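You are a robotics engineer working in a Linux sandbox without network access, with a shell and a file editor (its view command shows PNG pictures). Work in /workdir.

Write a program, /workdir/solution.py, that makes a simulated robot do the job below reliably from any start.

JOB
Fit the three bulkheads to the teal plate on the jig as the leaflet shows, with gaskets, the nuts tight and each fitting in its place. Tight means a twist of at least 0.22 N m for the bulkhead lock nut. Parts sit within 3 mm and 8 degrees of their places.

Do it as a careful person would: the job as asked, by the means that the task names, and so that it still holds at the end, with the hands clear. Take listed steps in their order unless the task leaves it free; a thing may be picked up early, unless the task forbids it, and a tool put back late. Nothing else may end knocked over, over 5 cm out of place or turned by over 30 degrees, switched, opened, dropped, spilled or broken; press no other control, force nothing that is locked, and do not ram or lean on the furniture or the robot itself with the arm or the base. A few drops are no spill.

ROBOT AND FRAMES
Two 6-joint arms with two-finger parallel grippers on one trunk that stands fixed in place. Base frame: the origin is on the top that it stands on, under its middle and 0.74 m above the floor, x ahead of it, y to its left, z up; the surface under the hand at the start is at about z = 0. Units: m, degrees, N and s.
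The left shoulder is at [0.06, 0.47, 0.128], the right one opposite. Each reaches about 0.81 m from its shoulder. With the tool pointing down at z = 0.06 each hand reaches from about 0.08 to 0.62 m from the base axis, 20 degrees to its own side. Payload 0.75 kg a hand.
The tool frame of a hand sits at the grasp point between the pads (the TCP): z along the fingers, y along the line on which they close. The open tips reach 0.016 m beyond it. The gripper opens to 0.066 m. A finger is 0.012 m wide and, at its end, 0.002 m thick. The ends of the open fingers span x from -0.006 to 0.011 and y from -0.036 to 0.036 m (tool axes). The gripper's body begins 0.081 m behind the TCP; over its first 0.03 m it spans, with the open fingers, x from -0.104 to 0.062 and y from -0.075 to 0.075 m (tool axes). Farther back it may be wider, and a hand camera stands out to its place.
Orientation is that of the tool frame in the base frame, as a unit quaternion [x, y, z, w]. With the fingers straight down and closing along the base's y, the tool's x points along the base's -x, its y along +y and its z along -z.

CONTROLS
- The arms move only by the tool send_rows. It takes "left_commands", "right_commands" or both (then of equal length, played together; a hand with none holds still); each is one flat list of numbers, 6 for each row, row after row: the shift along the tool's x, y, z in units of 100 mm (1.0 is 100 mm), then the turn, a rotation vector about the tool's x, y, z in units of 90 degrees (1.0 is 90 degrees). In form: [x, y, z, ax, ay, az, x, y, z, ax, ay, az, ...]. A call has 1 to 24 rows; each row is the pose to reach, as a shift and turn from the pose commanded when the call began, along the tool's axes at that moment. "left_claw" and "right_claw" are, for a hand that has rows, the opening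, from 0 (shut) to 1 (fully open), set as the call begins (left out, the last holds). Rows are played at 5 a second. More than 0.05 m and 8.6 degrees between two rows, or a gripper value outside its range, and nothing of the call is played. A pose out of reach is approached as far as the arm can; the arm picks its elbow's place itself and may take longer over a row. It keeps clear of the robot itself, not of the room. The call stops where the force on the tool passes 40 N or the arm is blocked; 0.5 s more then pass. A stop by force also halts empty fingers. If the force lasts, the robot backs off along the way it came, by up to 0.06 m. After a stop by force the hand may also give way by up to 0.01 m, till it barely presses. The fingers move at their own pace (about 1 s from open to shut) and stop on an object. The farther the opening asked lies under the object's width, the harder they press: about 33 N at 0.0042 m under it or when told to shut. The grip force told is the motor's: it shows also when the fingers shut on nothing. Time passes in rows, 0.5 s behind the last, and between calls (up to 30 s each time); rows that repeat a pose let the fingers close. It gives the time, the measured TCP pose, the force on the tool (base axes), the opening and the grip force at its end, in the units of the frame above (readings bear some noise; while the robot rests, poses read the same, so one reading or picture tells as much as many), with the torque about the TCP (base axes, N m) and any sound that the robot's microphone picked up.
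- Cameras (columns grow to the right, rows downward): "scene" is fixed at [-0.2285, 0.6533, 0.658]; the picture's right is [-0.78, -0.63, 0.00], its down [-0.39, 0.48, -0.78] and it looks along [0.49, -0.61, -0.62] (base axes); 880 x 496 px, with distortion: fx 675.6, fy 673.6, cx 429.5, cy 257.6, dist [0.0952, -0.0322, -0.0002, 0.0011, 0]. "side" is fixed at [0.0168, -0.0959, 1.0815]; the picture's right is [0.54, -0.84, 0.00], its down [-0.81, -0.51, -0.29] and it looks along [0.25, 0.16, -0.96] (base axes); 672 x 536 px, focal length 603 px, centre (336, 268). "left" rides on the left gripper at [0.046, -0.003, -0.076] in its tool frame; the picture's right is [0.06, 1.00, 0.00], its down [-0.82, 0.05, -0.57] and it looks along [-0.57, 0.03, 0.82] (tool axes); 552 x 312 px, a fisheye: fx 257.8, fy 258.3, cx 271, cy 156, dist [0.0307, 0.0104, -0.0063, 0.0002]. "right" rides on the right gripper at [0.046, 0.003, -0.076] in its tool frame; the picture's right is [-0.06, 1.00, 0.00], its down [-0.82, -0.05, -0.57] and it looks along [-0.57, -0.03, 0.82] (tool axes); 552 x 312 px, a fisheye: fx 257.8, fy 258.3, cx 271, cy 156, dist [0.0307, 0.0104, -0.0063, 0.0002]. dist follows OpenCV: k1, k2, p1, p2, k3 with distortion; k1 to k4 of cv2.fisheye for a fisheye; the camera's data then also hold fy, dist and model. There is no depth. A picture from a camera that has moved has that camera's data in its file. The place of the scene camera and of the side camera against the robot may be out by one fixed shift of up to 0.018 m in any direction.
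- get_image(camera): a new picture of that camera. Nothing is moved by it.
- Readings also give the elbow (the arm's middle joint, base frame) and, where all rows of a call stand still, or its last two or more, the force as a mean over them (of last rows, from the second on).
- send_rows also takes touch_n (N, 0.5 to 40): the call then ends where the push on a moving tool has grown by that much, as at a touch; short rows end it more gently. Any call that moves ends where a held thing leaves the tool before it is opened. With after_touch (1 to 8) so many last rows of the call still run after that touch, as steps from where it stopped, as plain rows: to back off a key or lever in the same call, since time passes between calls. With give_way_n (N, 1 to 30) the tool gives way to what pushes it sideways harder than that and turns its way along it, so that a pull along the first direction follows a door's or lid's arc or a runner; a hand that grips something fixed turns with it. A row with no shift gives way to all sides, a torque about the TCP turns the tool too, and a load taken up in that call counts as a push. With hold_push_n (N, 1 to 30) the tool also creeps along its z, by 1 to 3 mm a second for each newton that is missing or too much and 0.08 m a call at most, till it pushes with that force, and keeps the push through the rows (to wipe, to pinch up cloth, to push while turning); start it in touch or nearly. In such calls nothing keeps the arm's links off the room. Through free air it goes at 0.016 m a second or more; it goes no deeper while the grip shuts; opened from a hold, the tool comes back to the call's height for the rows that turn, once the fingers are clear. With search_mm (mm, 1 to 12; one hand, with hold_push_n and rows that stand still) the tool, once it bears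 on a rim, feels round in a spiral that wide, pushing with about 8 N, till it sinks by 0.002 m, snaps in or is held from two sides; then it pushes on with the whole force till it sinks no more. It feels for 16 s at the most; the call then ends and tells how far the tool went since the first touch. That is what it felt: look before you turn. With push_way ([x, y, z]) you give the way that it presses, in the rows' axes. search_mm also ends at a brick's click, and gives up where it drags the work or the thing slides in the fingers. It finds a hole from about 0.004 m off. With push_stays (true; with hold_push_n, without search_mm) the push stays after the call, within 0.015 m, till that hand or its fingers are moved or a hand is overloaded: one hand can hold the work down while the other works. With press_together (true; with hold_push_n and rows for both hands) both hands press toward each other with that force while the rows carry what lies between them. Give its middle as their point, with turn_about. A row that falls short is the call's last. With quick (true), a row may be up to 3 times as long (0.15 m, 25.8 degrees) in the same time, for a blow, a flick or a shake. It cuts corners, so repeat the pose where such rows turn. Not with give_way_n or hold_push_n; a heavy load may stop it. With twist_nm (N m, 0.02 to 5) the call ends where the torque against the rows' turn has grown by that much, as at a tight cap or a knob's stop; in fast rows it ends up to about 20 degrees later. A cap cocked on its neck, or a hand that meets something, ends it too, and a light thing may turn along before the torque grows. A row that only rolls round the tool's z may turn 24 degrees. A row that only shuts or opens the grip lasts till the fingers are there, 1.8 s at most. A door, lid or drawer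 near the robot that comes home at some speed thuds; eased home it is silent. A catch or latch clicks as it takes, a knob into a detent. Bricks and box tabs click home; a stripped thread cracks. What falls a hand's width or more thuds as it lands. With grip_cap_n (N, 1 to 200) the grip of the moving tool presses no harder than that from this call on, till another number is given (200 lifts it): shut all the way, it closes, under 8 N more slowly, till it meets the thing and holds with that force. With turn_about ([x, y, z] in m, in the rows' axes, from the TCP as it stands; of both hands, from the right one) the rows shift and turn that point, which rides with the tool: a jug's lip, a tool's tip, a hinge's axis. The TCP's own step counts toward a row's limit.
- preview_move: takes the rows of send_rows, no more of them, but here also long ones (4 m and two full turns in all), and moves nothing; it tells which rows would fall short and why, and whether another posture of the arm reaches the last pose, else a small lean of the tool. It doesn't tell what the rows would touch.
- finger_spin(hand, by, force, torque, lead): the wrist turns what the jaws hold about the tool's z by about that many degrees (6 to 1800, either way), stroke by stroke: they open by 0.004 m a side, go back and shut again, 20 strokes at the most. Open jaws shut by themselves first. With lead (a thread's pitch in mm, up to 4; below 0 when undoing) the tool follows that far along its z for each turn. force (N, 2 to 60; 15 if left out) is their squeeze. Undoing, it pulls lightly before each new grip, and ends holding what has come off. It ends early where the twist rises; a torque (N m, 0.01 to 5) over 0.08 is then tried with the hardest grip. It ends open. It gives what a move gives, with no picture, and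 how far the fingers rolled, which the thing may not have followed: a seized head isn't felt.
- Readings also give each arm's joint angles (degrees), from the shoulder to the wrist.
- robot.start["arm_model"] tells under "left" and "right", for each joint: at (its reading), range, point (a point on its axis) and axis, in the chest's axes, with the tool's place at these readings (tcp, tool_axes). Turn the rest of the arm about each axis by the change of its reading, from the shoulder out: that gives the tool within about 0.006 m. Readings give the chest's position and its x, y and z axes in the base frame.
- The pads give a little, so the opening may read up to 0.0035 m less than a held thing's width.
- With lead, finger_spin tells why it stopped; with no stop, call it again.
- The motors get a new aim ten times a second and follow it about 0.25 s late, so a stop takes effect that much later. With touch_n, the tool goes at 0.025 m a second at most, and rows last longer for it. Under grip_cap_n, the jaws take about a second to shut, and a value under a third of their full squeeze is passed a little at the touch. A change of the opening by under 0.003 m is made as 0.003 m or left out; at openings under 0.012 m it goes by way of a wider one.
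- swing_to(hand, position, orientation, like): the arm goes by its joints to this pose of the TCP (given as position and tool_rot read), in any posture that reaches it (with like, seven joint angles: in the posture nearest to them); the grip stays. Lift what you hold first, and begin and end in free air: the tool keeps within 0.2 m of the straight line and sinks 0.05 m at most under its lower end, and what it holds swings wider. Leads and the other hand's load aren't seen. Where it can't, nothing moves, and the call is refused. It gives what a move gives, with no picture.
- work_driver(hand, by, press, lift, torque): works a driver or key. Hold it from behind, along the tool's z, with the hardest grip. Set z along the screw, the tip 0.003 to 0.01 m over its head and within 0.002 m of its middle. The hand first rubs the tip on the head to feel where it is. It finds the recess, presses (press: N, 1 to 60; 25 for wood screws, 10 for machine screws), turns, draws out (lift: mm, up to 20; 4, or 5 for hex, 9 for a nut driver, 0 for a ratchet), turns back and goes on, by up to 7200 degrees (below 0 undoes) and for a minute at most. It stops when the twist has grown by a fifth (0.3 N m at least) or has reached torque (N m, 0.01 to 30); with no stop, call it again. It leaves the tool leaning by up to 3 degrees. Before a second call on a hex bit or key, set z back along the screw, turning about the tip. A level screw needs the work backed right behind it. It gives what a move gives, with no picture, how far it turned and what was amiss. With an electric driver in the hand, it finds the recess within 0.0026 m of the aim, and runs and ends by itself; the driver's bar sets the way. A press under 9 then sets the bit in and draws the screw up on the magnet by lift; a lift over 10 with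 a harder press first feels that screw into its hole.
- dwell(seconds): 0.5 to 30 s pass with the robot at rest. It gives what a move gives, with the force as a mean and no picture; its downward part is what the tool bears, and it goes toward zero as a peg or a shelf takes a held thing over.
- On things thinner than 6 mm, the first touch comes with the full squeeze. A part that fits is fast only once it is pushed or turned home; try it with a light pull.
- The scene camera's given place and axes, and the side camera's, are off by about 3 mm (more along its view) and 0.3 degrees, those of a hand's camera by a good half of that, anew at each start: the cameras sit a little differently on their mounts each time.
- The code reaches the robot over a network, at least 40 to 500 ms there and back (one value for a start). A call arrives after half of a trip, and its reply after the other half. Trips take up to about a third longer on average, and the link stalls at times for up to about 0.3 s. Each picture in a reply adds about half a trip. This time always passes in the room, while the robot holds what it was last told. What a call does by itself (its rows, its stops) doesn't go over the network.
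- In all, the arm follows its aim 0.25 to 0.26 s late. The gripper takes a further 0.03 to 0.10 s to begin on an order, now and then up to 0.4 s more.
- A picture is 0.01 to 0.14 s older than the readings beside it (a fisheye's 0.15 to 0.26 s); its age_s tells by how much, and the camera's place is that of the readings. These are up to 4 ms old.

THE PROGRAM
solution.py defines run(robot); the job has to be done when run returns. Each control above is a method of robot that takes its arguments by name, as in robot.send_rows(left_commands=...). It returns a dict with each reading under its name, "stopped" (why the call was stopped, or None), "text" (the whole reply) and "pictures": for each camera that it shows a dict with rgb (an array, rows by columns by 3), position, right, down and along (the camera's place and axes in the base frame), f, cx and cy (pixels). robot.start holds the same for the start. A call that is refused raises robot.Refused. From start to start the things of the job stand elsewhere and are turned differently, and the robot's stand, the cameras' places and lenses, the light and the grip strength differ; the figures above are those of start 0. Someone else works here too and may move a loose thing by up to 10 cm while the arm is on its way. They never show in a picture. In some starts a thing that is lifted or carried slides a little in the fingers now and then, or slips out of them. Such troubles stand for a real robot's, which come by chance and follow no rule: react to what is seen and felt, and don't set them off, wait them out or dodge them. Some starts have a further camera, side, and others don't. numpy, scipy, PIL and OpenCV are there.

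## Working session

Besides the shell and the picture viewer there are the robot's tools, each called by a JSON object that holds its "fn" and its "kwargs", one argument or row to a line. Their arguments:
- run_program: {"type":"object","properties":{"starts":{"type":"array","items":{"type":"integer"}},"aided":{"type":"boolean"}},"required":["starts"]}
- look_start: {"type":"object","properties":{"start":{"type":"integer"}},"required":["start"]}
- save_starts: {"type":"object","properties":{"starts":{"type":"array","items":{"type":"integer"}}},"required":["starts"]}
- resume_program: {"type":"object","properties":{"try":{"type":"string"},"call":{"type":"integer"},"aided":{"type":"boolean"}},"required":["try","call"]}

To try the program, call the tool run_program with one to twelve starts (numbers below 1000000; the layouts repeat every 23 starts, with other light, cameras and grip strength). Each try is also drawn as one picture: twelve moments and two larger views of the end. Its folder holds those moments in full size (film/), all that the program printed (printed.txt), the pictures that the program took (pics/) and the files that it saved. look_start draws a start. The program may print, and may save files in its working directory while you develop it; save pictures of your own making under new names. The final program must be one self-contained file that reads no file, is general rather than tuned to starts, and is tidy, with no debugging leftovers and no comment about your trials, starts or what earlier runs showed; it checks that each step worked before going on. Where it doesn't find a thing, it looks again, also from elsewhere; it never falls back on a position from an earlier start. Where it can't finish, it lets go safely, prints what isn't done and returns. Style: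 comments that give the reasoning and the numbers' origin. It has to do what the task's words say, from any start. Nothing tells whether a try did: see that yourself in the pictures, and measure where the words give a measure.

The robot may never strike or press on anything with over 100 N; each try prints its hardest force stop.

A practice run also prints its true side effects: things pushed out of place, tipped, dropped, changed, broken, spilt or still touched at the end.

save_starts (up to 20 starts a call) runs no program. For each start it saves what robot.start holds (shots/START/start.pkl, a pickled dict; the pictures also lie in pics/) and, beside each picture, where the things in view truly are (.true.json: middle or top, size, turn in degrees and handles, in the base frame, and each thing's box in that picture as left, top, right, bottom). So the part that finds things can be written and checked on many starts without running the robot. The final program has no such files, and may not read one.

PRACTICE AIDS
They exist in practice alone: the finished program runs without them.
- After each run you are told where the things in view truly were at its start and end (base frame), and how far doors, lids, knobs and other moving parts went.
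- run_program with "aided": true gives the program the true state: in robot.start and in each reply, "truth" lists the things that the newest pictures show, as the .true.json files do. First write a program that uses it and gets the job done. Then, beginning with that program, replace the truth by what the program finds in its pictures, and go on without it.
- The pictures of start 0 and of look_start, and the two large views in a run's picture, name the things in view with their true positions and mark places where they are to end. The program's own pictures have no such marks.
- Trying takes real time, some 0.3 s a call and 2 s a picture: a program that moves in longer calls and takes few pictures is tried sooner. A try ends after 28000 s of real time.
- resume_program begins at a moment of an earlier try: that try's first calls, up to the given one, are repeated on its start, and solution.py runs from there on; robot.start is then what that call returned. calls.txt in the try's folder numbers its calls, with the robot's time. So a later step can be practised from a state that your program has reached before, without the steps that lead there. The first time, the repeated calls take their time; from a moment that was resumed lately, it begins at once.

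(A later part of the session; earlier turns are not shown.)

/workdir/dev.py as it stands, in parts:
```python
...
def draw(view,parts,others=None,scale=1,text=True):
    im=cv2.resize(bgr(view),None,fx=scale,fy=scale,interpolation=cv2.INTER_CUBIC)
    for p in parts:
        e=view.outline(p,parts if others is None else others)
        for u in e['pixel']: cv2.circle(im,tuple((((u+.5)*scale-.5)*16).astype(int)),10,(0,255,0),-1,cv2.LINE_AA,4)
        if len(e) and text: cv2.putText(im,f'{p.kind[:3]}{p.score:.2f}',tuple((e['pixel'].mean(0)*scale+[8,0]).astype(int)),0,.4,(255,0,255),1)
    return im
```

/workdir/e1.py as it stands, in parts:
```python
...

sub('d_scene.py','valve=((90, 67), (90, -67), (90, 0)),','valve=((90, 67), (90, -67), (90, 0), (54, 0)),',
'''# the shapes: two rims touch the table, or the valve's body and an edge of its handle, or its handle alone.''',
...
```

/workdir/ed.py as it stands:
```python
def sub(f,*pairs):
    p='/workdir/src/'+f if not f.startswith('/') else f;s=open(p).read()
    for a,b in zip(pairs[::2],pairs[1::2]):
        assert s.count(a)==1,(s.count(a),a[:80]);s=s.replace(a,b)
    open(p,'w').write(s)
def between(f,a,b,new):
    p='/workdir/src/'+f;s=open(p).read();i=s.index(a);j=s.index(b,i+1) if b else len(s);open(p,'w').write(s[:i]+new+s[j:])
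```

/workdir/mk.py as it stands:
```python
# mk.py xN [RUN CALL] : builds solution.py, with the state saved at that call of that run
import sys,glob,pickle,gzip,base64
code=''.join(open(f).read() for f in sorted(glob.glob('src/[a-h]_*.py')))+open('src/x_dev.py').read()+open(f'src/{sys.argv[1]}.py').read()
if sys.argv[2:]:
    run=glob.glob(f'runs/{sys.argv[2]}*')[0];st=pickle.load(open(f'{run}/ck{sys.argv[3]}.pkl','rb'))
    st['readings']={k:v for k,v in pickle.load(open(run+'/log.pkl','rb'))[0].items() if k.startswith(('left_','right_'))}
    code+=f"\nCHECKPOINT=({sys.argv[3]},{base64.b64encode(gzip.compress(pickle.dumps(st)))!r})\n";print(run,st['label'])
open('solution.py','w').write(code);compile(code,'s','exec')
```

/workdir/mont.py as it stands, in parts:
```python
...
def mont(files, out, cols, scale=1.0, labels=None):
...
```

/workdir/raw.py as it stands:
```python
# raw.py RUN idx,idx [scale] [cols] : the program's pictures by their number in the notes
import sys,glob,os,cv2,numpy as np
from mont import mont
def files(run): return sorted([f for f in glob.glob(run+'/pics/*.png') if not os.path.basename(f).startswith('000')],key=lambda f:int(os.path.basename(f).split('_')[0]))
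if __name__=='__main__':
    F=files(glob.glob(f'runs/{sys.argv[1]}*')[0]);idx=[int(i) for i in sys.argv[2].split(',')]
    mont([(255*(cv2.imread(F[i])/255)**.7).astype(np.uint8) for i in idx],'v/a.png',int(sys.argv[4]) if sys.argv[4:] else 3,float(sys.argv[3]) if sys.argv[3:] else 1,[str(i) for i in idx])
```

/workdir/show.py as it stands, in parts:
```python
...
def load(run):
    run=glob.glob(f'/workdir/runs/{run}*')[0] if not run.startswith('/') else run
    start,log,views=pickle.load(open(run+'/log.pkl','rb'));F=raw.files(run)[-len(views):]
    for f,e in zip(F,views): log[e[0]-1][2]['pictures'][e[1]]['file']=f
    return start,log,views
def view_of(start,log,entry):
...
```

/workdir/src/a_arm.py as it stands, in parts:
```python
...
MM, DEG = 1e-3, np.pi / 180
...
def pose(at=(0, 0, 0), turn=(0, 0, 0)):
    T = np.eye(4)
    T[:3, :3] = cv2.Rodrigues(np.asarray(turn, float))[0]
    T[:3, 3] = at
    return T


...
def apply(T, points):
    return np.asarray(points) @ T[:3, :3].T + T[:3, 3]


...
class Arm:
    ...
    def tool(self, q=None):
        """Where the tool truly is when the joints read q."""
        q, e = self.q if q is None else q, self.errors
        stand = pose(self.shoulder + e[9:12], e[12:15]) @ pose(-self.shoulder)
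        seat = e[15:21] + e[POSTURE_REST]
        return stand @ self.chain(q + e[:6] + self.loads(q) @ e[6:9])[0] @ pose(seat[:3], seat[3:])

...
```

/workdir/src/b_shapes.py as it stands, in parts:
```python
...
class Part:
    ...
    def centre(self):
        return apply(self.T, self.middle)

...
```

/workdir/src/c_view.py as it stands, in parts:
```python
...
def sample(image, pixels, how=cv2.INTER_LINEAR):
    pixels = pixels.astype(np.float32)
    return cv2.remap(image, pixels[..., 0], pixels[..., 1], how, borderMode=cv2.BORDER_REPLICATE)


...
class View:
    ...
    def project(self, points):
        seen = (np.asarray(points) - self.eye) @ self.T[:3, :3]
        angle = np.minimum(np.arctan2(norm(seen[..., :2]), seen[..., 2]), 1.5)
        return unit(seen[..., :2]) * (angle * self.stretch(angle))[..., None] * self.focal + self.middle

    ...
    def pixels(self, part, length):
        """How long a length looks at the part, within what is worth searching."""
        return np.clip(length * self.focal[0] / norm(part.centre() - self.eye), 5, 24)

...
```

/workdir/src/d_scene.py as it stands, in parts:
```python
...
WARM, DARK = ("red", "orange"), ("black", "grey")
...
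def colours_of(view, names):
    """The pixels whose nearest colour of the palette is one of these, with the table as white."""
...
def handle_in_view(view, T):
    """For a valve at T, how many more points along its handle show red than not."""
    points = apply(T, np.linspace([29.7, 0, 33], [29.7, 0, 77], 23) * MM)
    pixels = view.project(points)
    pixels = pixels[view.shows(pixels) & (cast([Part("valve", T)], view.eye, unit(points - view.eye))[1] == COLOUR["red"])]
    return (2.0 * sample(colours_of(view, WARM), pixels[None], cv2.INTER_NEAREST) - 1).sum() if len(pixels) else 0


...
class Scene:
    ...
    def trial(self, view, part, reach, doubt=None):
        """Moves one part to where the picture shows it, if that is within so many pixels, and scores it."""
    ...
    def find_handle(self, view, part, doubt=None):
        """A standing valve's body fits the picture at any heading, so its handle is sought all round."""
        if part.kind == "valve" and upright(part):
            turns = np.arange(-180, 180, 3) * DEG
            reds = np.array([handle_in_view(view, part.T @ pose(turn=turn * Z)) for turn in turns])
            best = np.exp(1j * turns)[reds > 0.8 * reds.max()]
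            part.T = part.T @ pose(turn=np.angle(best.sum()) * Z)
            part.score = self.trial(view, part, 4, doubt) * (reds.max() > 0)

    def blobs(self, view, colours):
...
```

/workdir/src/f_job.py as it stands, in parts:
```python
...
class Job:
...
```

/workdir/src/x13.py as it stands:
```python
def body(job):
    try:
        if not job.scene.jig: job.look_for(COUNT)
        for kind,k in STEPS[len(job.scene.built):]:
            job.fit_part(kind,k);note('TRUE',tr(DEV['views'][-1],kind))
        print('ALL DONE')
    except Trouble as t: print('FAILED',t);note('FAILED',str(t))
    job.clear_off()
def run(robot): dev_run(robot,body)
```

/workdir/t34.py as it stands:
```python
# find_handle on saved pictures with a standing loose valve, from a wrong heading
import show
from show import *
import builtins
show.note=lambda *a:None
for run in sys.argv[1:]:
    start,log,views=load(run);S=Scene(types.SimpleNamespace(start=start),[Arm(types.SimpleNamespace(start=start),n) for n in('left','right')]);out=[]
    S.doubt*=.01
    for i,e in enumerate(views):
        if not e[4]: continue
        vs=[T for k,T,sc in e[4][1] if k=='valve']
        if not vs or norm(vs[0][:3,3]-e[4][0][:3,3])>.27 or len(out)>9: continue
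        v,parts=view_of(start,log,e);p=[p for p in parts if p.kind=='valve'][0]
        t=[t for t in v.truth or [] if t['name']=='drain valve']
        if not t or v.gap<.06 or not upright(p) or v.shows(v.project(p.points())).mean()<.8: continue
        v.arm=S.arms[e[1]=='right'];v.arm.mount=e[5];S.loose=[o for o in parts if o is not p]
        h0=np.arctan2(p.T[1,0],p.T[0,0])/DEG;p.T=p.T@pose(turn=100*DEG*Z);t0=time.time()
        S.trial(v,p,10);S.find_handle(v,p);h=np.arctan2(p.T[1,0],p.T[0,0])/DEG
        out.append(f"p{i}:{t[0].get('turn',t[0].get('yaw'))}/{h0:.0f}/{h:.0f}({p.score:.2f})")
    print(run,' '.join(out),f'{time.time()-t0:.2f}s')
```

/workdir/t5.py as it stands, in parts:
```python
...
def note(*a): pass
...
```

```bash
cd /workdir && cat > e3.py <<'E'
from ed import *
sub('d_scene.py','''            best = np.exp(1j * turns)[reds > 0.8 * reds.max()]
            part.T = part.T @ pose(turn=np.angle(best.sum()) * Z)
            part.score = self.trial(view, part, 4, doubt) * (reds.max() > 0)
''','''            if reds.max() > 0:
                part.T = part.T @ pose(turn=np.angle(np.exp(1j * turns)[reds > 0.8 * reds.max()].sum()) * Z)
                self.trial(view, part, 4, doubt)
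            part.score *= handle_in_view(view, part.T) >= 0
''')
E
python e3.py; sed -i 's/turn=100\*DEG/turn=10*DEG/' t34.py; python t34.py 028_start4 028_start10 028_start11 028_start13; for s in 13 10; do awk '/== valve/,0' runs/028_start$s/notes.txt | grep -vE "calibrated|press|line up" | tail -19 | cut -c1-130; done
```

```text
028_start4 p99:-127.0/142/147(0.00) p100:-127.0/142/145(0.00) p110:-66.0/-179/-165(0.00) p118:-146.0/123/125(0.73) p119:-146.0/123/125(0.65) p123:-94.0/-179/177(0.74) 0.28s
028_start10 p177:177.0/85/86(0.00) p178:177.0/85/86(0.00) p179:177.0/85/86(0.00) p182:-177.0/96/94(0.68) p183:-177.0/95/94(0.69) p196:-97.0/179/172(0.72) p197:-97.0/179/174(0.73) 0.26s
028_start11 p84:-162.0/105/127(0.24) p85:-162.0/105/118(0.18) p139:-162.0/106/108(0.00) p140:-162.0/107/108(0.83) p143:-158.0/110/112(0.75) p144:-158.0/111/113(0.71) p153:115.0/25/25(0.76) p154:115.0/25/25(0.76) p160:-91.0/180/178(0.69) 0.25s
028_start13 p67:150.0/62/58(0.64) p129:150.0/58/60(0.00) p130:150.0/57/59(0.73) p133:-177.0/92/94(0.74) p134:-177.0/95/94(0.66) p139:-100.0/180/170(0.76) p140:-100.0/172/171(0.78) p141:-100.0/169/170(0.81) p142:-100.0/169/171(0.72) p146:-99.0/180/171(0.78) 0.26s
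#856 p142 closely ('valve', np.float64(0.73)) [-0.109 -0.386 0.031]
#862 p142 gripped valve 27.30 25.40 [0.023 0.603 0.016]
#864 p143 hold 0.33 0.53 [-0.5 -0.5 1.0 0.3 -0.4 -0.0]
#880 p145 inserted 0.62
#886 p145 firmly -0.13
#891 p146 at seat [7.5 7.4 5.9 5.3 4.0 0.0]
#891 p146 placed valve 0.75 [1.0 -0.1 1.3 -0.8 -2.0 -9.6]
#893 p147 at seat [7.4 7.3 5.7 5.9 2.6 0.0]
#893 p147 placed valve 0.74 [-0.1 -0.3 1.6 -1.4 0.4 -6.6]
#893 p147 take valve left True 1.99 [0.209 0.132 0.034] h-37/l1 [0.209 0.132 0.032] h-30/l0
#895 p148 closely ('valve', np.float64(0.82)) [1.1 -0.2 0.4]
#897 p149 closely ('valve', np.float64(0.72)) [1.0 -1.2 -1.2]
#900 p149 gripped valve 27.30 25.50 [-0.7 -0.3 -0.1]
#902 p150 hold 0.36 0.52 [0.1 0.3 0.4 -0.2 0.0 -1.3]
#914 p152 inserted 0.11
#920 p152 firmly 0.25
#925 p153 at seat [7.4 7.5 6.2 4.8 3.9 0.0]
#925 p153 placed valve 0.74 [1.0 -0.6 0.5 -1.0 -1.7 -2.9]
#925 p153 TRUE valve [0.2, 0.135, 0.076] tilt 0 yaw -92.0
#905 p179 gripped valve 27.20 24.30 [-0.3 0.3 -0.5]
#907 p180 hold 0.28 0.47 [-2.5 -1.1 1.9 0.8 -0.9 1.8]
#907 p180 to spot [0.105 0.045 0.000] h62/l1
#915 p181 set down 1.88
#917 p181 take valve left True 1.96 [0.105 0.045 0.000] h-120/l0 [0.208 0.030 0.032] h-31/l0
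#923 p182 closely ('valve', np.float64(0.7)) [0.4 0.8 -0.5]
#925 p183 closely ('valve', np.float64(0.54)) [0.3 -0.8 -0.5]
#928 p183 gripped valve 27.20 24.00 [0.3 0.8 -2.3]
#930 p184 hold 0.43 0.45 [0.6 0.5 0.2 -0.3 1.0 -0.8]
#943 p186 inserted 16.55
#963 p188 inserted 16.15
#978 p190 inserted 16.52
#1026 p195 inserted 0.34
#1032 p195 firmly -1.31
#1036 p196 at seat [7.1 7.0 6.1 6.0 3.5 0.0]
#1036 p196 placed valve 0.71 [0.3 -0.4 1.2 -0.5 -1.1 -7.5]
#1038 p197 at seat [7.6 7.4 6.1 5.6 2.0 0.0]
#1038 p197 placed valve 0.76 [-0.3 -0.3 2.0 -1.1 0.5 -3.5]
#1038 p197 TRUE valve [0.2, 0.035, 0.076] tilt 0 yaw -97.0
```

```bash
cd /workdir && cat > t35.py <<'E'
import show
from show import *
ims=[]
for run,i in (('028_start10',177),('028_start10',179),('028_start11',139),('028_start13',129),('028_start4',99),('028_start11',84)):
    start,log,views=load(run);v,parts=view_of(start,log,views[i]);p=[p for p in parts if p.kind=='valve'][0]
    im=draw(v,[p],scale=3,text=False);c=(v.project(p.centre())*3).astype(int)
    pts=v.project(apply(p.T,np.linspace([29.7,0,33],[29.7,0,77],23)*MM))
    for u in pts: cv2.circle(im,tuple((u*3+1).astype(int)),1,(255,0,0),-1)
    m=cv2.resize(colours_of(v,WARM)*255,None,fx=3,fy=3,interpolation=cv2.INTER_NEAREST);e=cv2.Canny(m,50,100)>0;im[e]=(0,255,255)
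    im=cv2.copyMakeBorder(im,200,200,200,200,0);ims.append(im[c[1]+50:c[1]+350,c[0]+50:c[0]+350].copy());print(handle_in_view(v,p.T),end=' ')
mont(ims,'v/a.png',3,1,['']*6)
E
python t35.py
```

```text
2.0 0.0 0.0 0.0 -2.0 0 
```

View /workdir/v/a.png

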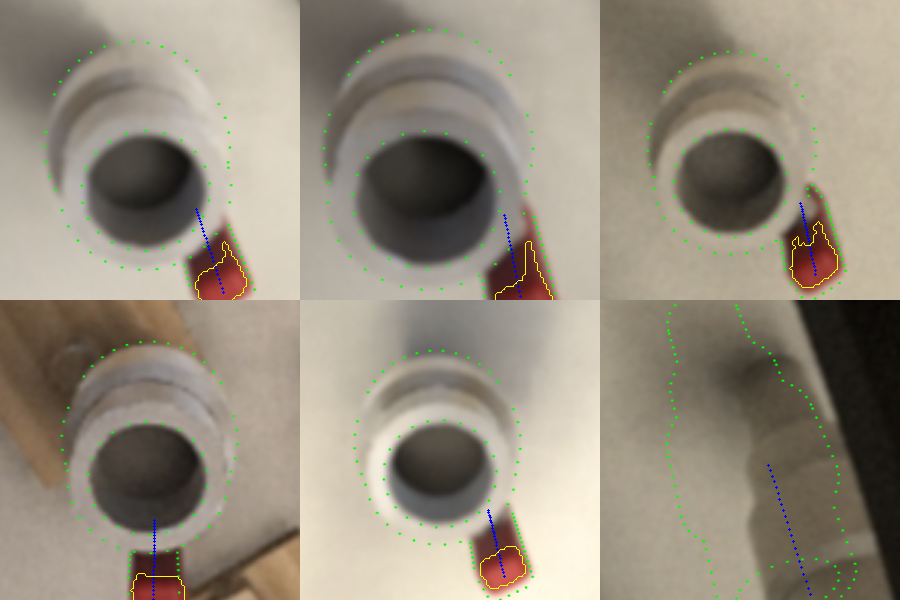

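```bash
cd /workdir && cat > e4.py <<'E'
from ed import *
sub('d_scene.py','''    """For a valve at T, how many more points along its handle show red than not."""''','''    """For a valve at T, how many points along its handle show red. Others count little against it: they may be in shade."""''',
'''(2.0 * sample(colours_of(view, WARM), pixels[None], cv2.INTER_NEAREST) - 1).sum()''','''(sample(colours_of(view, WARM), pixels[None], cv2.INTER_NEAREST) - 0.2).sum()''')
E
python e4.py; python t34.py 028_start4 028_start10 028_start11 028_start13 028_start5; sed -i 's/turn=10\*DEG/turn=100*DEG/' t34.py; python t34.py 028_start4 028_start10 028_start11 028_start13 028_start5
cat > src/x17.py <<'E'
# whole job, every placing off by 1.2 mm
RNG=np.random.default_rng(1);OFF=[0*X]
_over=Job.over;_line=Job.line_up
def line_up(self,arm,seat):
    a=RNG.uniform(0,7);OFF[0]=1.2*MM*np.array([np.cos(a),np.sin(a),0]);_line(self,arm,seat);note('offset',OFF[0]@arm.tool()[:3,:3]*1e3)
Job.over=lambda s,*a:pose(OFF[0])@_over(s,*a);Job.line_up=line_up
E
cat src/x13.py >> src/x17.py; python mk.py x17
```

```text
028_start4 p99:-127.0/142/143(0.78) p100:-127.0/142/143(0.81) p110:-66.0/-179/-165(0.00) p118:-146.0/123/125(0.73) p119:-146.0/123/125(0.65) p123:-94.0/-179/177(0.74) 0.22s
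028_start10 p177:177.0/85/86(0.77) p178:177.0/85/86(0.77) p179:177.0/85/86(0.82) p182:-177.0/96/94(0.68) p183:-177.0/95/94(0.69) p196:-97.0/179/172(0.72) p197:-97.0/179/174(0.73) 0.27s
028_start11 p84:-162.0/105/127(0.24) p85:-162.0/105/118(0.18) p139:-162.0/106/108(0.81) p140:-162.0/107/108(0.84) p143:-158.0/110/112(0.75) p144:-158.0/111/113(0.71) p153:115.0/25/25(0.76) p154:115.0/25/25(0.76) p160:-91.0/180/178(0.69) 0.28s
028_start13 p67:150.0/62/58(0.64) p129:150.0/58/59(0.75) p130:150.0/57/70(0.54) p133:-177.0/92/94(0.74) p134:-177.0/95/95(0.63) p139:-100.0/180/170(0.76) p140:-100.0/172/171(0.79) p141:-100.0/169/170(0.80) p142:-100.0/169/171(0.74) p146:-99.0/180/171(0.78) 0.27s
028_start5 p33:-159.0/111/112(0.68) p127:-159.0/109/107(0.58) p155:-159.0/109/117(0.52) p203:-159.0/-162/110(0.70) p204:-159.0/-162/110(0.00) p208:-159.0/-162/112(0.64) p213:-159.0/-163/111(0.82) p214:-159.0/-170/107(0.73) p218:-171.0/180/97(0.72) p219:-171.0/-175/100(0.76) 0.27s
028_start4 p99:-127.0/142/143(0.78) p100:-127.0/142/143(0.80) p110:-66.0/-179/-91(0.00) p118:-146.0/123/125(0.74) p119:-146.0/123/125(0.65) p123:-94.0/-179/177(0.73) 0.27s
028_start10 p177:177.0/85/86(0.77) p178:177.0/85/86(0.77) p179:177.0/85/86(0.81) p182:-177.0/96/94(0.72) p183:-177.0/95/94(0.69) p196:-97.0/179/172(0.72) p197:-97.0/179/174(0.73) 0.25s
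028_start11 p84:-162.0/105/-155(0.23) p85:-162.0/105/-153(0.27) p139:-162.0/106/108(0.81) p140:-162.0/107/108(0.83) p143:-158.0/110/112(0.73) p144:-158.0/111/114(0.71) p153:115.0/25/25(0.76) p154:115.0/25/25(0.76) p160:-91.0/180/178(0.76) 0.26s
028_start13 p67:150.0/62/58(0.64) p129:150.0/58/59(0.75) p130:150.0/57/60(0.72) p133:-177.0/92/94(0.77) p134:-177.0/95/96(0.57) p139:-100.0/180/170(0.76) p140:-100.0/172/171(0.78) p141:-100.0/169/170(0.82) p142:-100.0/169/171(0.74) p146:-99.0/180/171(0.78) 0.27s
028_start5 p33:-159.0/111/112(0.68) p127:-159.0/109/108(0.59) p155:-159.0/109/116(0.50) p203:-159.0/-162/110(0.70) p204:-159.0/-162/110(0.00) p208:-159.0/-162/112(0.63) p213:-159.0/-163/110(0.80) p214:-159.0/-170/107(0.73) p218:-171.0/180/97(0.71) p219:-171.0/-175/100(0.76) 0.27s
```

```bash
cd /workdir && cat > e5.py <<'E'
from ed import *
between('d_scene.py','''            if reds.max() > 0:
''','''    def blobs''','''            turn = np.angle(np.exp(1j * turns)[reds > 0.8 * reds.max()].sum())
            other = Part("valve", part.T @ pose(turn=turn * Z), part.perched)
            self.trial(view, other, 6, doubt)
            part.score, part.T = max(((each.score * (handle_in_view(view, each.T) >= 0), each.T) for each in (part, other)),
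                                     key=lambda entry: entry[0])

''')
E
python e5.py; sed -i 's/turn=100\*DEG/turn=8*DEG/' t34.py; python t34.py 028_start10 028_start13 028_start5; python mk.py x17; rm -rf src_bak3; cp -r src src_bak3
```

```text
028_start10 p177:177.0/85/86(0.78) p178:177.0/85/86(0.77) p179:177.0/85/86(0.81) p182:-177.0/96/94(0.74) p183:-177.0/95/94(0.69) p196:-97.0/179/172(0.72) p197:-97.0/179/174(0.73) 0.21s
028_start13 p67:150.0/62/58(0.64) p129:150.0/58/59(0.74) p130:150.0/57/59(0.74) p133:-177.0/92/97(0.74) p134:-177.0/95/96(0.59) p139:-100.0/180/170(0.76) p140:-100.0/172/171(0.78) p141:-100.0/169/170(0.81) p142:-100.0/169/171(0.74) p146:-99.0/180/171(0.78) 0.27s
028_start5 p33:-159.0/111/112(0.68) p127:-159.0/109/112(0.67) p155:-159.0/109/117(0.52) p203:-159.0/-162/-140(0.00) p204:-159.0/-162/-168(0.00) p208:-159.0/-162/112(0.63) p213:-159.0/-163/106(0.79) p214:-159.0/-170/107(0.74) p218:-171.0/180/97(0.70) p219:-171.0/-175/100(0.76) 0.28s
```

{"fn": "run_program", "kwargs": {
  "starts": [14,16,17,18,19,20,21,22,8,1,12,15],
  "aided": true
}}

```text
start 14: the program ran to its end; ended at 1695 s after 952 calls; force stops 0; side effects: none; picture: runs/031_start14/film.png
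truly, at the start (base frame, m): bulkhead plate middle [0.318, 0.379, 0.024], turned -82.0 degrees; small bulkhead middle [0.225, 0.315, 0.016], turned 155.0 degrees; bulkhead gasket middle [0.323, 0.178, 0.019], turned -89.0 degrees; small bulkhead middle [0.439, 0.228, 0.016], turned 127.0 degrees; bulkhead gasket middle [0.323, 0.108, 0.019], turned -89.0 degrees; small bulkhead middle [0.017, 0.254, 0.016], turned 13.0 degrees; bulkhead gasket middle [0.324, 0.038, 0.019], turned -89.0 degrees; drain valve middle [0.335, -0.061, 0.044], turned -74.0 degrees; overflow pipe middle [0.093, -0.277, 0.048], turned -107.0 degrees; return barb middle [0.119, -0.167, 0.037], turned -61.0 degrees; bulkhead lock nut middle [0.124, 0.034, 0.008], turned -144.0 degrees; bulkhead lock nut middle [0.348, -0.222, 0.008], turned -1.0 degrees; bulkhead lock nut middle [0.199, -0.242, 0.008], turned 4.0 degrees; fitting board middle [0.275, -0.23, 0.014], turned -90.0 degrees; gasket board middle [0.323, 0.108, 0.009], turned -89.0 degrees; bulkhead leaflet middle [0.564, -0.082, 0.133], turned -84.0 degrees
truly, at the end (base frame, m): bulkhead plate middle [0.208, 0.051, 0.034], turned -90.0 degrees; small bulkhead middle [0.208, 0.135, 0.034], turned 149.0 degrees; bulkhead gasket middle [0.208, 0.134, 0.028], turned -73.0 degrees; small bulkhead middle [0.208, 0.05, 0.034], turned 89.0 degrees; bulkhead gasket middle [0.208, 0.05, 0.028], turned -70.0 degrees; small bulkhead middle [0.208, -0.035, 0.034], turned 29.0 degrees; bulkhead gasket middle [0.208, -0.035, 0.028], turned -132.0 degrees; drain valve middle [0.2, 0.135, 0.076], turned -93.0 degrees; overflow pipe middle [0.208, 0.049, 0.08], turned -97.0 degrees; return barb middle [0.208, -0.035, 0.069], turned -44.0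 degrees; bulkhead lock nut middle [0.208, 0.135, 0.045], turned 161.0 degrees; bulkhead lock nut middle [0.208, 0.05, 0.045], turned -36.0 degrees; bulkhead lock nut middle [0.208, -0.035, 0.045], turned 17.0 degrees; plate rest middle [0.318, 0.379, 0.01], turned -82.0 degrees; fitting board middle [0.275, -0.23, 0.014], turned -90.0 degrees
ALL DONE

start 16: the program ran to its end; ended at 1352 s after 764 calls; force stops 0; side effects: none; picture: runs/031_start16/film.png
truly, at the start (base frame, m): bulkhead plate middle [0.313, 0.214, 0.024], turned -68.0 degrees; small bulkhead middle [0.115, 0.087, 0.016], turned 72.0 degrees; bulkhead gasket middle [0.312, 0.014, 0.019], turned -91.0 degrees; small bulkhead middle [0.118, 0.234, 0.016], turned -104.0 degrees; bulkhead gasket middle [0.311, -0.056, 0.019], turned -91.0 degrees; small bulkhead middle [0.083, 0.306, 0.016], turned 94.0 degrees; bulkhead gasket middle [0.311, -0.126, 0.019], turned -91.0 degrees; drain valve middle [0.368, -0.213, 0.044], turned 67.0 degrees; overflow pipe middle [0.075, -0.163, 0.048], turned 33.0 degrees; return barb middle [0.196, -0.408, 0.037], turned -177.0 degrees; bulkhead lock nut middle [0.027, -0.238, 0.008], turned 146.0 degrees; bulkhead lock nut middle [0.134, -0.015, 0.008], turned -103.0 degrees; bulkhead lock nut middle [0.247, -0.526, 0.008], turned -18.0 degrees; gasket board middle [0.311, -0.056, 0.009], turned -91.0 degrees; plate rest middle [0.313, 0.214, 0.01], turned -68.0 degrees; bulkhead leaflet middle [0.558, -0.069, 0.133], turned -90.0 degrees
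truly, at the end (base frame, m): bulkhead plate middle [0.209, -0.05, 0.034], turned 90.0 degrees; small bulkhead middle [0.208, -0.135, 0.034], turned -151.0 degrees; bulkhead gasket middle [0.208, 0.036, 0.028], turned -89.0 degrees; small bulkhead middle [0.208, -0.05, 0.034], turned -153.0 degrees; bulkhead gasket middle [0.207, -0.05, 0.028], turned -111.0 degrees; small bulkhead middle [0.208, 0.035, 0.034], turned 88.0 degrees; bulkhead gasket middle [0.208, -0.135, 0.028], turned -109.0 degrees; drain valve middle [0.2, 0.035, 0.076], turned -90.0 degrees; overflow pipe middle [0.208, -0.05, 0.08], turned 6.0 degrees; return barb middle [0.209, -0.135, 0.069], turned 120.0 degrees; bulkhead lock nut middle [0.208, -0.05, 0.045], turned -163.0 degrees; bulkhead lock nut middle [0.208, 0.035, 0.045], turned 177.0 degrees; bulkhead lock nut middle [0.208, -0.135, 0.045], turned -8.0 degrees; fitting board middle [0.275, -0.33, 0.014], turned -90.0 degrees; plate rest middle [0.313, 0.214, 0.01], turned -68.0 degrees
ALL DONE

start 17: the program ran to its end; ended at 1880 s after 915 calls; force stops 0; side effects: none; picture: runs/031_start17/film.png
truly, at the start (base frame, m): bulkhead plate middle [0.292, 0.302, 0.024], turned -82.0 degrees; small bulkhead middle [0.389, 0.22, 0.016], turned 49.0 degrees; bulkhead gasket middle [0.307, 0.096, 0.019], turned -92.0 degrees; small bulkhead middle [0.094, 0.129, 0.016], turned -122.0 degrees; bulkhead gasket middle [0.304, 0.026, 0.019], turned -92.0 degrees; small bulkhead middle [0.143, 0.324, 0.016], turned -105.0 degrees; bulkhead gasket middle [0.302, -0.044, 0.019], turned -92.0 degrees; drain valve middle [0.078, -0.251, 0.044], turned 110.0 degrees; overflow pipe middle [0.246, -0.25,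 0.056], turned -106.0 degrees; return barb middle [0.391, 0.061, 0.037], turned 6.0 degrees; bulkhead lock nut middle [0.127, -0.123, 0.008], turned 146.0 degrees; bulkhead lock nut middle [0.145, -0.349, 0.008], turned -38.0 degrees; bulkhead lock nut middle [0.34, -0.176, 0.008], turned 65.0 degrees; gasket board middle [0.304, 0.026, 0.009], turned -92.0 degrees; fitting board middle [0.24, -0.211, 0.014], turned -85.0 degrees; bulkhead leaflet middle [0.589, 0.038, 0.133], turned -97.0 degrees
truly, at the end (base frame, m): bulkhead plate middle [0.207, 0.05, 0.034], turned -90.0 degrees; small bulkhead middle [0.208, 0.05, 0.034], turned 27.0 degrees; bulkhead gasket middle [0.207, 0.135, 0.028], turned -74.0 degrees; small bulkhead middle [0.208, -0.034, 0.034], turned -90.0 degrees; bulkhead gasket middle [0.208, 0.049, 0.028], turned -76.0 degrees; small bulkhead middle [0.208, 0.135, 0.034], turned -91.0 degrees; bulkhead gasket middle [0.208, -0.034, 0.028], turned -94.0 degrees; drain valve middle [0.2, 0.135, 0.076], turned -91.0 degrees; overflow pipe middle [0.208, 0.05, 0.08], turned -55.0 degrees; return barb middle [0.208, -0.034, 0.069], turned 60.0 degrees; bulkhead lock nut middle [0.208, 0.135, 0.045], turned 69.0 degrees; bulkhead lock nut middle [0.208, -0.034, 0.045], turned -10.0 degrees; bulkhead lock nut middle [0.208, 0.05, 0.045], turned 23.0 degrees; plate rest middle [0.292, 0.302, 0.01], turned -82.0 degrees; fitting board middle [0.24, -0.211, 0.014], turned -85.0 degrees
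ALL DONE

start 18: the program ran to its end; ended at 1239 s after 645 calls; force stops 0; side effects: none; picture: runs/031_start18/film.png
truly, at the start (base frame, m): bulkhead plate middle [0.263, 0.288, 0.024], turned -94.0 degrees; small bulkhead middle [0.176, 0.264, 0.016], turned 73.0 degrees; bulkhead gasket middle [0.391, 0.007, 0.019], turned -115.0 degrees; small bulkhead middle [0.058, 0.085, 0.016], turned -164.0 degrees; bulkhead gasket middle [0.362, -0.056, 0.019], turned -115.0 degrees; small bulkhead middle [0.386, 0.263, 0.016], turned -180.0 degrees; bulkhead gasket middle [0.332, -0.12, 0.019], turned -115.0 degrees; drain valve middle [0.349, -0.508, 0.044], turned -90.0 degrees; overflow pipe middle [0.067, -0.086, 0.048], turned 145.0 degrees; return barb middle [0.002, -0.18, 0.037], turned -44.0 degrees; bulkhead lock nut middle [0.379, -0.436, 0.008], turned -119.0 degrees; bulkhead lock nut middle [0.184, -0.326, 0.008], turned 77.0 degrees; bulkhead lock nut middle [0.2, -0.453, 0.008], turned 92.0 degrees; gasket board middle [0.362, -0.056, 0.009], turned -115.0 degrees; fitting board middle [0.275, -0.33, 0.014], turned -90.0 degrees; bulkhead leaflet middle [0.558, -0.107, 0.133], turned -89.0 degrees
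truly, at the end (base frame, m): bulkhead plate middle [0.209, -0.05, 0.034], turned -89.0 degrees; small bulkhead middle [0.209, 0.035, 0.034], turned 90.0 degrees; bulkhead gasket middle [0.208, 0.035, 0.028], turned -86.0 degrees; small bulkhead middle [0.209, -0.135, 0.034], turned -90.0 degrees; bulkhead gasket middle [0.208, -0.05, 0.028], turned -110.0 degrees; small bulkhead middle [0.208, -0.05, 0.034], turned 147.0 degrees; bulkhead gasket middle [0.208, -0.136, 0.028], turned -105.0 degrees; drain valve middle [0.349, -0.508, 0.044], turned -90.0 degrees; overflow pipe middle [0.067, -0.086, 0.048], turned 145.0 degrees; return barb middle [0.002, -0.18, 0.037], turned -44.0 degrees; bulkhead lock nut middle [0.208, -0.05, 0.045], turned 23.0 degrees; bulkhead lock nut middle [0.209, 0.035, 0.045], turned 102.0 degrees; bulkhead lock nut middle [0.2, -0.453, 0.008], turned 92.0 degrees; fitting board middle [0.275, -0.33, 0.014], turned -90.0 degrees; plate rest middle [0.263, 0.288, 0.01], turned -94.0 degrees
FAILED found no nut that can be taken

start 19: the program ran to its end; ended at 1627 s after 976 calls; force stops 2, the hardest at 40 N; side effects: none; picture: runs/031_start19/film.png
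truly, at the start (base frame, m): bulkhead plate middle [0.384, 0.34, 0.024], turned -80.0 degrees; small bulkhead middle [0.213, 0.399, 0.016], turned 76.0 degrees; bulkhead gasket middle [0.365, 0.148, 0.019], turned -99.0 degrees; small bulkhead middle [0.102, 0.127, 0.016], turned -28.0 degrees; bulkhead gasket middle [0.353, 0.079, 0.019], turned -99.0 degrees; small bulkhead middle [0.225, 0.299, 0.016], turned 57.0 degrees; bulkhead gasket middle [0.342, 0.01, 0.019], turned -99.0 degrees; drain valve middle [0.196, -0.274, 0.044], turned -126.0 degrees; overflow pipe middle [0.283, -0.065, 0.048], turned 140.0 degrees; return barb middle [0.137, 0.01, 0.037], turned 127.0 degrees; bulkhead lock nut middle [0.058, -0.079, 0.008], turned 85.0 degrees; bulkhead lock nut middle [0.421, -0.075, 0.008], turned -101.0 degrees; bulkhead lock nut middle [0.056, -0.317, 0.008], turned -52.0 degrees; gasket board middle [0.353, 0.079, 0.009], turned -99.0 degrees; plate rest middle [0.384, 0.34, 0.01], turned -80.0 degrees; fitting board middle [0.275, -0.23, 0.014], turned -90.0 degrees
truly, at the end (base frame, m): bulkhead plate middle [0.208, 0.05, 0.034], turned 90.0 degrees; small bulkhead middle [0.208, 0.135, 0.034], turned 27.0 degrees; bulkhead gasket middle [0.208, 0.136, 0.028], turned -77.0 degrees; small bulkhead middle [0.208, -0.035, 0.034], turned 28.0 degrees; bulkhead gasket middle [0.208, 0.05, 0.028], turned -105.0 degrees; small bulkhead middle [0.208, 0.05, 0.034], turned 27.0 degrees; bulkhead gasket middle [0.208, -0.034, 0.028], turned -160.0 degrees; drain valve middle [0.2, 0.135, 0.076], turned -95.0 degrees; overflow pipe middle [0.207, 0.05, 0.08], turned 141.0 degrees; return barb middle [0.208, -0.034, 0.069], turned 136.0 degrees; bulkhead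 lock nut middle [0.208, 0.05, 0.045], turned 33.0 degrees; bulkhead lock nut middle [0.208, 0.135, 0.045], turned 127.0 degrees; bulkhead lock nut middle [0.208, -0.035, 0.045], turned -42.0 degrees; plate rest middle [0.384, 0.34, 0.01], turned -80.0 degrees; fitting board middle [0.275, -0.23, 0.014], turned -90.0 degrees
ALL DONE

start 20: the program ran to its end; ended at 1236 s after 656 calls; force stops 1, the hardest at 40 N; side effects: none; picture: runs/031_start20/film.png
truly, at the start (base frame, m): bulkhead plate middle [0.315, 0.229, 0.024], turned -57.0 degrees; small bulkhead middle [0.096, -0.06, 0.016], turned -93.0 degrees; bulkhead gasket middle [0.301, 0.031, 0.019], turned -87.0 degrees; small bulkhead middle [0.39, -0.016, 0.016], turned -114.0 degrees; bulkhead gasket middle [0.304, -0.038, 0.019], turned -87.0 degrees; small bulkhead middle [0.174, 0.33, 0.016], turned -65.0 degrees; bulkhead gasket middle [0.308, -0.108, 0.019], turned -87.0 degrees; drain valve middle [0.154, -0.25, 0.044], turned 2.0 degrees; overflow pipe middle [0.206, -0.27, 0.048], turned 175.0 degrees; return barb middle [0.334, -0.489, 0.037], turned 71.0 degrees; bulkhead lock nut middle [0.374, -0.204, 0.008], turned 159.0 degrees; bulkhead lock nut middle [0.382, -0.332, 0.008], turned 178.0 degrees; bulkhead lock nut middle [0.186, -0.534, 0.008], turned 9.0 degrees; plate rest middle [0.315, 0.229, 0.01], turned -57.0 degrees; fitting board middle [0.275, -0.33, 0.014], turned -90.0 degrees
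truly, at the end (base frame, m): bulkhead plate middle [0.208, -0.051, 0.034], turned -90.0 degrees; small bulkhead middle [0.209, -0.135, 0.034], turned -30.0 degrees; bulkhead gasket middle [0.208, 0.036, 0.028], turned -92.0 degrees; small bulkhead middle [0.208, -0.05, 0.034], turned -93.0 degrees; bulkhead gasket middle [0.208, -0.05, 0.028], turned -112.0 degrees; small bulkhead middle [0.208, 0.035, 0.034], turned -92.0 degrees; bulkhead gasket middle [0.208, -0.136, 0.028], turned -109.0 degrees; drain valve middle [0.154, -0.25, 0.044], turned 2.0 degrees; overflow pipe middle [0.206, -0.27, 0.048], turned 175.0 degrees; return barb middle [0.334, -0.489, 0.037], turned 71.0 degrees; bulkhead lock nut middle [0.208, 0.035, 0.045], turned -179.0 degrees; bulkhead lock nut middle [0.208, -0.05, 0.045], turned -150.0 degrees; bulkhead lock nut middle [0.186, -0.534, 0.008], turned 9.0 degrees; fitting board middle [0.275, -0.33, 0.014], turned -90.0 degrees; plate rest middle [0.315, 0.229, 0.01], turned -57.0 degrees
FAILED the right arm was stopped

start 21: the program ran to its end; ended at 929 s after 363 calls; force stops 0; side effects: none; picture: runs/031_start21/film.png
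truly, at the start (base frame, m): bulkhead plate middle [0.274, 0.466, 0.024], turned -87.0 degrees; small bulkhead middle [0.052, 0.099, 0.016], turned 79.0 degrees; bulkhead gasket middle [0.306, 0.246, 0.019], turned -88.0 degrees; small bulkhead middle [0.365, 0.327, 0.016], turned 0.0 degrees; bulkhead gasket middle [0.308, 0.176, 0.019], turned -88.0 degrees; small bulkhead middle [0.06, 0.337, 0.016], turned 179.0 degrees; bulkhead gasket middle [0.31, 0.106, 0.019], turned -88.0 degrees; drain valve middle [0.303, 0.024, 0.044], turned -68.0 degrees; overflow pipe middle [0.342, -0.078, 0.048], turned 81.0 degrees; return barb middle [0.173, -0.299, 0.037], turned -50.0 degrees; bulkhead lock nut middle [0.408, -0.241, 0.008], turned -4.0 degrees; bulkhead lock nut middle [0.408, 0.069, 0.008], turned -109.0 degrees; bulkhead lock nut middle [0.115, -0.136, 0.008], turned 151.0 degrees; fitting board middle [0.275, -0.13, 0.014], turned -90.0 degrees; gasket board middle [0.308, 0.176, 0.009], turned -88.0 degrees; plate rest middle [0.274, 0.466, 0.01], turned -87.0 degrees
truly, at the end (base frame, m): bulkhead plate middle [0.274, 0.466, 0.024], turned -87.0 degrees; small bulkhead middle [0.208, 0.15, 0.034], turned -30.0 degrees; bulkhead gasket middle [0.306, 0.246, 0.019], turned -88.0 degrees; small bulkhead middle [0.208, 0.234, 0.034], turned -30.0 degrees; bulkhead gasket middle [0.308, 0.176, 0.019], turned -88.0 degrees; small bulkhead middle [0.06, 0.337, 0.016], turned 179.0 degrees; bulkhead gasket middle [0.31, 0.106, 0.019], turned -88.0 degrees; drain valve middle [0.303, 0.024, 0.044], turned -68.0 degrees; overflow pipe middle [0.342, -0.078, 0.048], turned 81.0 degrees; return barb middle [0.173, -0.299, 0.037], turned -50.0 degrees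; bulkhead lock nut middle [0.408, -0.241, 0.008], turned -4.0 degrees; bulkhead lock nut middle [0.408, 0.069, 0.008], turned -109.0 degrees; bulkhead lock nut middle [0.115, -0.136, 0.008], turned 151.0 degrees; plate rest middle [0.274, 0.466, 0.01], turned -87.0 degrees; gasket board middle [0.308, 0.176, 0.009], turned -88.0 degrees; fitting board middle [0.275, -0.13, 0.014], turned -90.0 degrees
FAILED the left arm was stopped

start 22: the program ran to its end; ended at 2249 s after 1037 calls; force stops 1, the hardest at 40 N; side effects: none; picture: runs/031_start22/film.png
truly, at the start (base frame, m): bulkhead plate middle [0.295, 0.372, 0.024], turned -90.0 degrees; small bulkhead middle [0.026, 0.174, 0.016], turned -61.0 degrees; bulkhead gasket middle [0.299, 0.188, 0.019], turned -89.0 degrees; small bulkhead middle [0.178, 0.3, 0.016], turned -49.0 degrees; bulkhead gasket middle [0.301, 0.118, 0.019], turned -89.0 degrees; small bulkhead middle [0.186, 0.38, 0.016], turned -98.0 degrees; bulkhead gasket middle [0.303, 0.049, 0.019], turned -89.0 degrees; drain valve middle [0.25, -0.252, 0.052], turned 31.0 degrees; overflow pipe middle [0.088, 0.001, 0.048], turned 179.0 degrees; return barb middle [0.381, 0.011, 0.037], turned -57.0 degrees; bulkhead lock nut middle [0.032, -0.211, 0.008], turned -142.0 degrees; bulkhead lock nut middle [0.352, -0.3, 0.008], turned 15.0 degrees; bulkhead lock nut middle [0.072, -0.319, 0.008], turned -78.0 degrees; bulkhead leaflet middle [0.548, 0.081, 0.133], turned -85.0 degrees; plate rest middle [0.295, 0.372, 0.01], turned -90.0 degrees; gasket board middle [0.301, 0.118, 0.009], turned -89.0 degrees
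truly, at the end (base frame, m): bulkhead plate middle [0.295, 0.372, 0.024], turned -90.0 degrees; small bulkhead middle [0.208, -0.036, 0.034], turned -30.0 degrees; bulkhead gasket middle [0.207, 0.136, 0.028], turned -69.0 degrees; small bulkhead middle [0.208, 0.05, 0.034], turned -90.0 degrees; bulkhead gasket middle [0.207, 0.051, 0.028], turned -71.0 degrees; small bulkhead middle [0.207, 0.135, 0.034], turned -150.0 degrees; bulkhead gasket middle [0.205, -0.034, 0.046], turned -120.0 degrees; drain valve middle [0.25, -0.252, 0.052], turned 31.0 degrees; overflow pipe middle [0.088, 0.001, 0.048], turned 179.0 degrees; return barb middle [0.381, 0.011, 0.037], turned -57.0 degrees; bulkhead lock nut middle [0.032, -0.211, 0.008], turned -142.0 degrees; bulkhead lock nut middle [0.352, -0.3, 0.008], turned 15.0 degrees; bulkhead lock nut middle [0.072, -0.319, 0.008], turned -78.0 degrees; plate rest middle [0.295, 0.372, 0.01], turned -90.0 degrees; fitting board middle [0.264, -0.248, 0.014], turned -85.0 degrees
FAILED found no gasket that can be taken

start 8: the program ran to its end; ended at 6325 s after 2649 calls; force stops 2, the hardest at 40 N; side effects: none; picture: runs/031_start8/film.png
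truly, at the start (base frame, m): bulkhead plate middle [0.281, 0.331, 0.024], turned -90.0 degrees; small bulkhead middle [0.364, 0.208, 0.016], turned -170.0 degrees; bulkhead gasket middle [0.306, 0.059, 0.019], turned -81.0 degrees; small bulkhead middle [0.09, 0.33, 0.016], turned -138.0 degrees; bulkhead gasket middle [0.318, -0.01, 0.019], turned -81.0 degrees; small bulkhead middle [-0.003, 0.217, 0.016], turned 82.0 degrees; bulkhead gasket middle [0.329, -0.079, 0.019], turned -81.0 degrees; drain valve middle [0.348, -0.231, 0.044], turned 26.0 degrees; overflow pipe middle [0.162, -0.307, 0.048], turned -135.0 degrees; return barb middle [0.416, 0.067, 0.037], turned -19.0 degrees; bulkhead lock nut middle [0.01, -0.113, 0.008], turned 158.0 degrees; bulkhead lock nut middle [0.322, -0.464, 0.008], turned -73.0 degrees; bulkhead lock nut middle [0.108, -0.134, 0.008], turned 140.0 degrees; gasket board middle [0.318, -0.01, 0.009], turned -81.0 degrees; plate rest middle [0.281, 0.331, 0.01], turned -90.0 degrees; bulkhead leaflet middle [0.59, 0.002, 0.133], turned -88.0 degrees
truly, at the end (base frame, m): 
FAILED found no gasket that can be taken

start 1: the program ran to its end; ended at 871 s after 380 calls; force stops 0; side effects: bh plate is still touched; picture: runs/031_start1/film.png
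truly, at the start (base frame, m): bulkhead plate middle [0.193, 0.333, 0.024], turned -95.0 degrees; small bulkhead middle [0.044, 0.118, 0.016], turned 116.0 degrees; bulkhead gasket middle [0.264, 0.078, 0.019], turned -94.0 degrees; small bulkhead middle [0.328, 0.153, 0.016], turned -93.0 degrees; bulkhead gasket middle [0.26, 0.008, 0.019], turned -94.0 degrees; small bulkhead middle [0.329, 0.301, 0.016], turned 3.0 degrees; bulkhead gasket middle [0.255, -0.062, 0.019], turned -94.0 degrees; drain valve middle [0.41, -0.297, 0.044], turned 104.0 degrees; overflow pipe middle [0.132, -0.359, 0.048], turned 140.0 degrees; return barb middle [0.281, -0.418, 0.037], turned -34.0 degrees; bulkhead lock nut middle [0.023, -0.265, 0.008], turned 172.0 degrees; bulkhead lock nut middle [0.09, -0.104, 0.008], turned 158.0 degrees; bulkhead lock nut middle [0.319, -0.207, 0.008], turned -73.0 degrees; bulkhead leaflet middle [0.487, 0.096, 0.133], turned -94.0 degrees; gasket board middle [0.26, 0.008, 0.009], turned -94.0 degrees; fitting board middle [0.225, -0.28, 0.014], turned -90.0 degrees
truly, at the end (base frame, m): bulkhead plate middle [0.295, 0.499, 0.239], turned 0.0 degrees; small bulkhead middle [0.158, -0.084, 0.034], turned 150.0 degrees; bulkhead gasket middle [0.159, 0.086, 0.029], turned -70.0 degrees; small bulkhead middle [0.158, 0.0, 0.034], turned -150.0 degrees; bulkhead gasket middle [0.159, 0.021, 0.038], turned -48.0 degrees; small bulkhead middle [0.158, 0.086, 0.034], turned -30.0 degrees; bulkhead gasket middle [0.158, -0.085, 0.028], turned -106.0 degrees; drain valve middle [0.41, -0.297, 0.044], turned 104.0 degrees; overflow pipe middle [0.132, -0.359, 0.048], turned 140.0 degrees; return barb middle [0.281, -0.418, 0.037], turned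 -34.0 degrees; bulkhead lock nut middle [0.023, -0.265, 0.008], turned 172.0 degrees; bulkhead lock nut middle [0.09, -0.104, 0.008], turned 158.0 degrees; bulkhead lock nut middle [0.319, -0.207, 0.008], turned -73.0 degrees; plate rest middle [0.193, 0.333, 0.01], turned -95.0 degrees; fitting board middle [0.225, -0.28, 0.014], turned -90.0 degrees
FAILED found no place for the plate

start 12: the program ran to its end; ended at 1865 s after 834 calls; force stops 2, the hardest at 42 N; side effects: none; picture: runs/031_start12/film.png
truly, at the start (base frame, m): bulkhead plate middle [0.251, 0.131, 0.024], turned -89.0 degrees; small bulkhead middle [0.373, -0.002, 0.016], turned -15.0 degrees; bulkhead gasket middle [0.315, -0.08, 0.019], turned -90.0 degrees; small bulkhead middle [0.401, -0.107, 0.016], turned -127.0 degrees; bulkhead gasket middle [0.315, -0.15, 0.019], turned -90.0 degrees; small bulkhead middle [0.045, 0.141, 0.016], turned 55.0 degrees; bulkhead gasket middle [0.315, -0.22, 0.019], turned -90.0 degrees; drain valve middle [0.392, -0.219, 0.044], turned 8.0 degrees; overflow pipe middle [0.318, -0.29, 0.048], turned -40.0 degrees; return barb middle [0.183, -0.367, 0.037], turned 98.0 degrees; bulkhead lock nut middle [0.347, -0.405, 0.008], turned -100.0 degrees; bulkhead lock nut middle [0.154, -0.613, 0.008], turned 66.0 degrees; bulkhead lock nut middle [0.096, -0.223, 0.008], turned -23.0 degrees; plate rest middle [0.251, 0.131, 0.01], turned -89.0 degrees; gasket board middle [0.315, -0.15, 0.009], turned -90.0 degrees; bulkhead leaflet middle [0.563, -0.102, 0.133], turned -93.0 degrees
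truly, at the end (base frame, m): 
FAILED the nut could not be fitted

start 15: the program ran to its end; ended at 1589 s after 782 calls; force stops 0; side effects: none; picture: runs/031_start15/film.png
truly, at the start (base frame, m): bulkhead plate middle [0.255, 0.247, 0.024], turned -89.0 degrees; small bulkhead middle [0.482, 0.185, 0.016], turned 123.0 degrees; bulkhead gasket middle [0.311, 0.046, 0.019], turned -93.0 degrees; small bulkhead middle [0.11, 0.226, 0.016], turned -90.0 degrees; bulkhead gasket middle [0.308, -0.024, 0.019], turned -93.0 degrees; small bulkhead middle [0.132, 0.117, 0.016], turned -174.0 degrees; bulkhead gasket middle [0.305, -0.094, 0.019], turned -93.0 degrees; drain valve middle [0.133, -0.184, 0.044], turned -103.0 degrees; overflow pipe middle [0.384, -0.273, 0.012], turned -114.0 degrees; return barb middle [0.421, 0.016, 0.037], turned 41.0 degrees; bulkhead lock nut middle [0.453, -0.438, 0.008], turned -61.0 degrees; bulkhead lock nut middle [0.414, -0.169, 0.008], turned 82.0 degrees; bulkhead lock nut middle [0.157, -0.347, 0.008], turned -109.0 degrees; plate rest middle [0.255, 0.247, 0.01], turned -89.0 degrees; gasket board middle [0.308, -0.024, 0.009], turned -93.0 degrees; fitting board middle [0.299, -0.293, 0.014], turned -103.0 degrees
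truly, at the end (base frame, m): bulkhead plate middle [0.209, -0.05, 0.034], turned -90.0 degrees; small bulkhead middle [0.208, -0.05, 0.034], turned -33.0 degrees; bulkhead gasket middle [0.208, 0.035, 0.028], turned -91.0 degrees; small bulkhead middle [0.208, 0.035, 0.034], turned -93.0 degrees; bulkhead gasket middle [0.207, -0.05, 0.028], turned -115.0 degrees; small bulkhead middle [0.208, -0.135, 0.034], turned -91.0 degrees; bulkhead gasket middle [0.208, -0.135, 0.028], turned -108.0 degrees; drain valve middle [0.2, 0.035, 0.076], turned -89.0 degrees; overflow pipe middle [0.208, -0.05, 0.08], turned 85.0 degrees; return barb middle [0.209, -0.135, 0.069], turned -61.0 degrees; bulkhead lock nut middle [0.208, -0.135, 0.045], turned -8.0 degrees; bulkhead lock nut middle [0.208, 0.035, 0.045], turned 112.0 degrees; bulkhead lock nut middle [0.208, -0.05, 0.045], turned -135.0 degrees; fitting board middle [0.299, -0.293, 0.014], turned -103.0 degrees; plate rest middle [0.255, 0.247, 0.01], turned -89.0 degrees
ALL DONE
```

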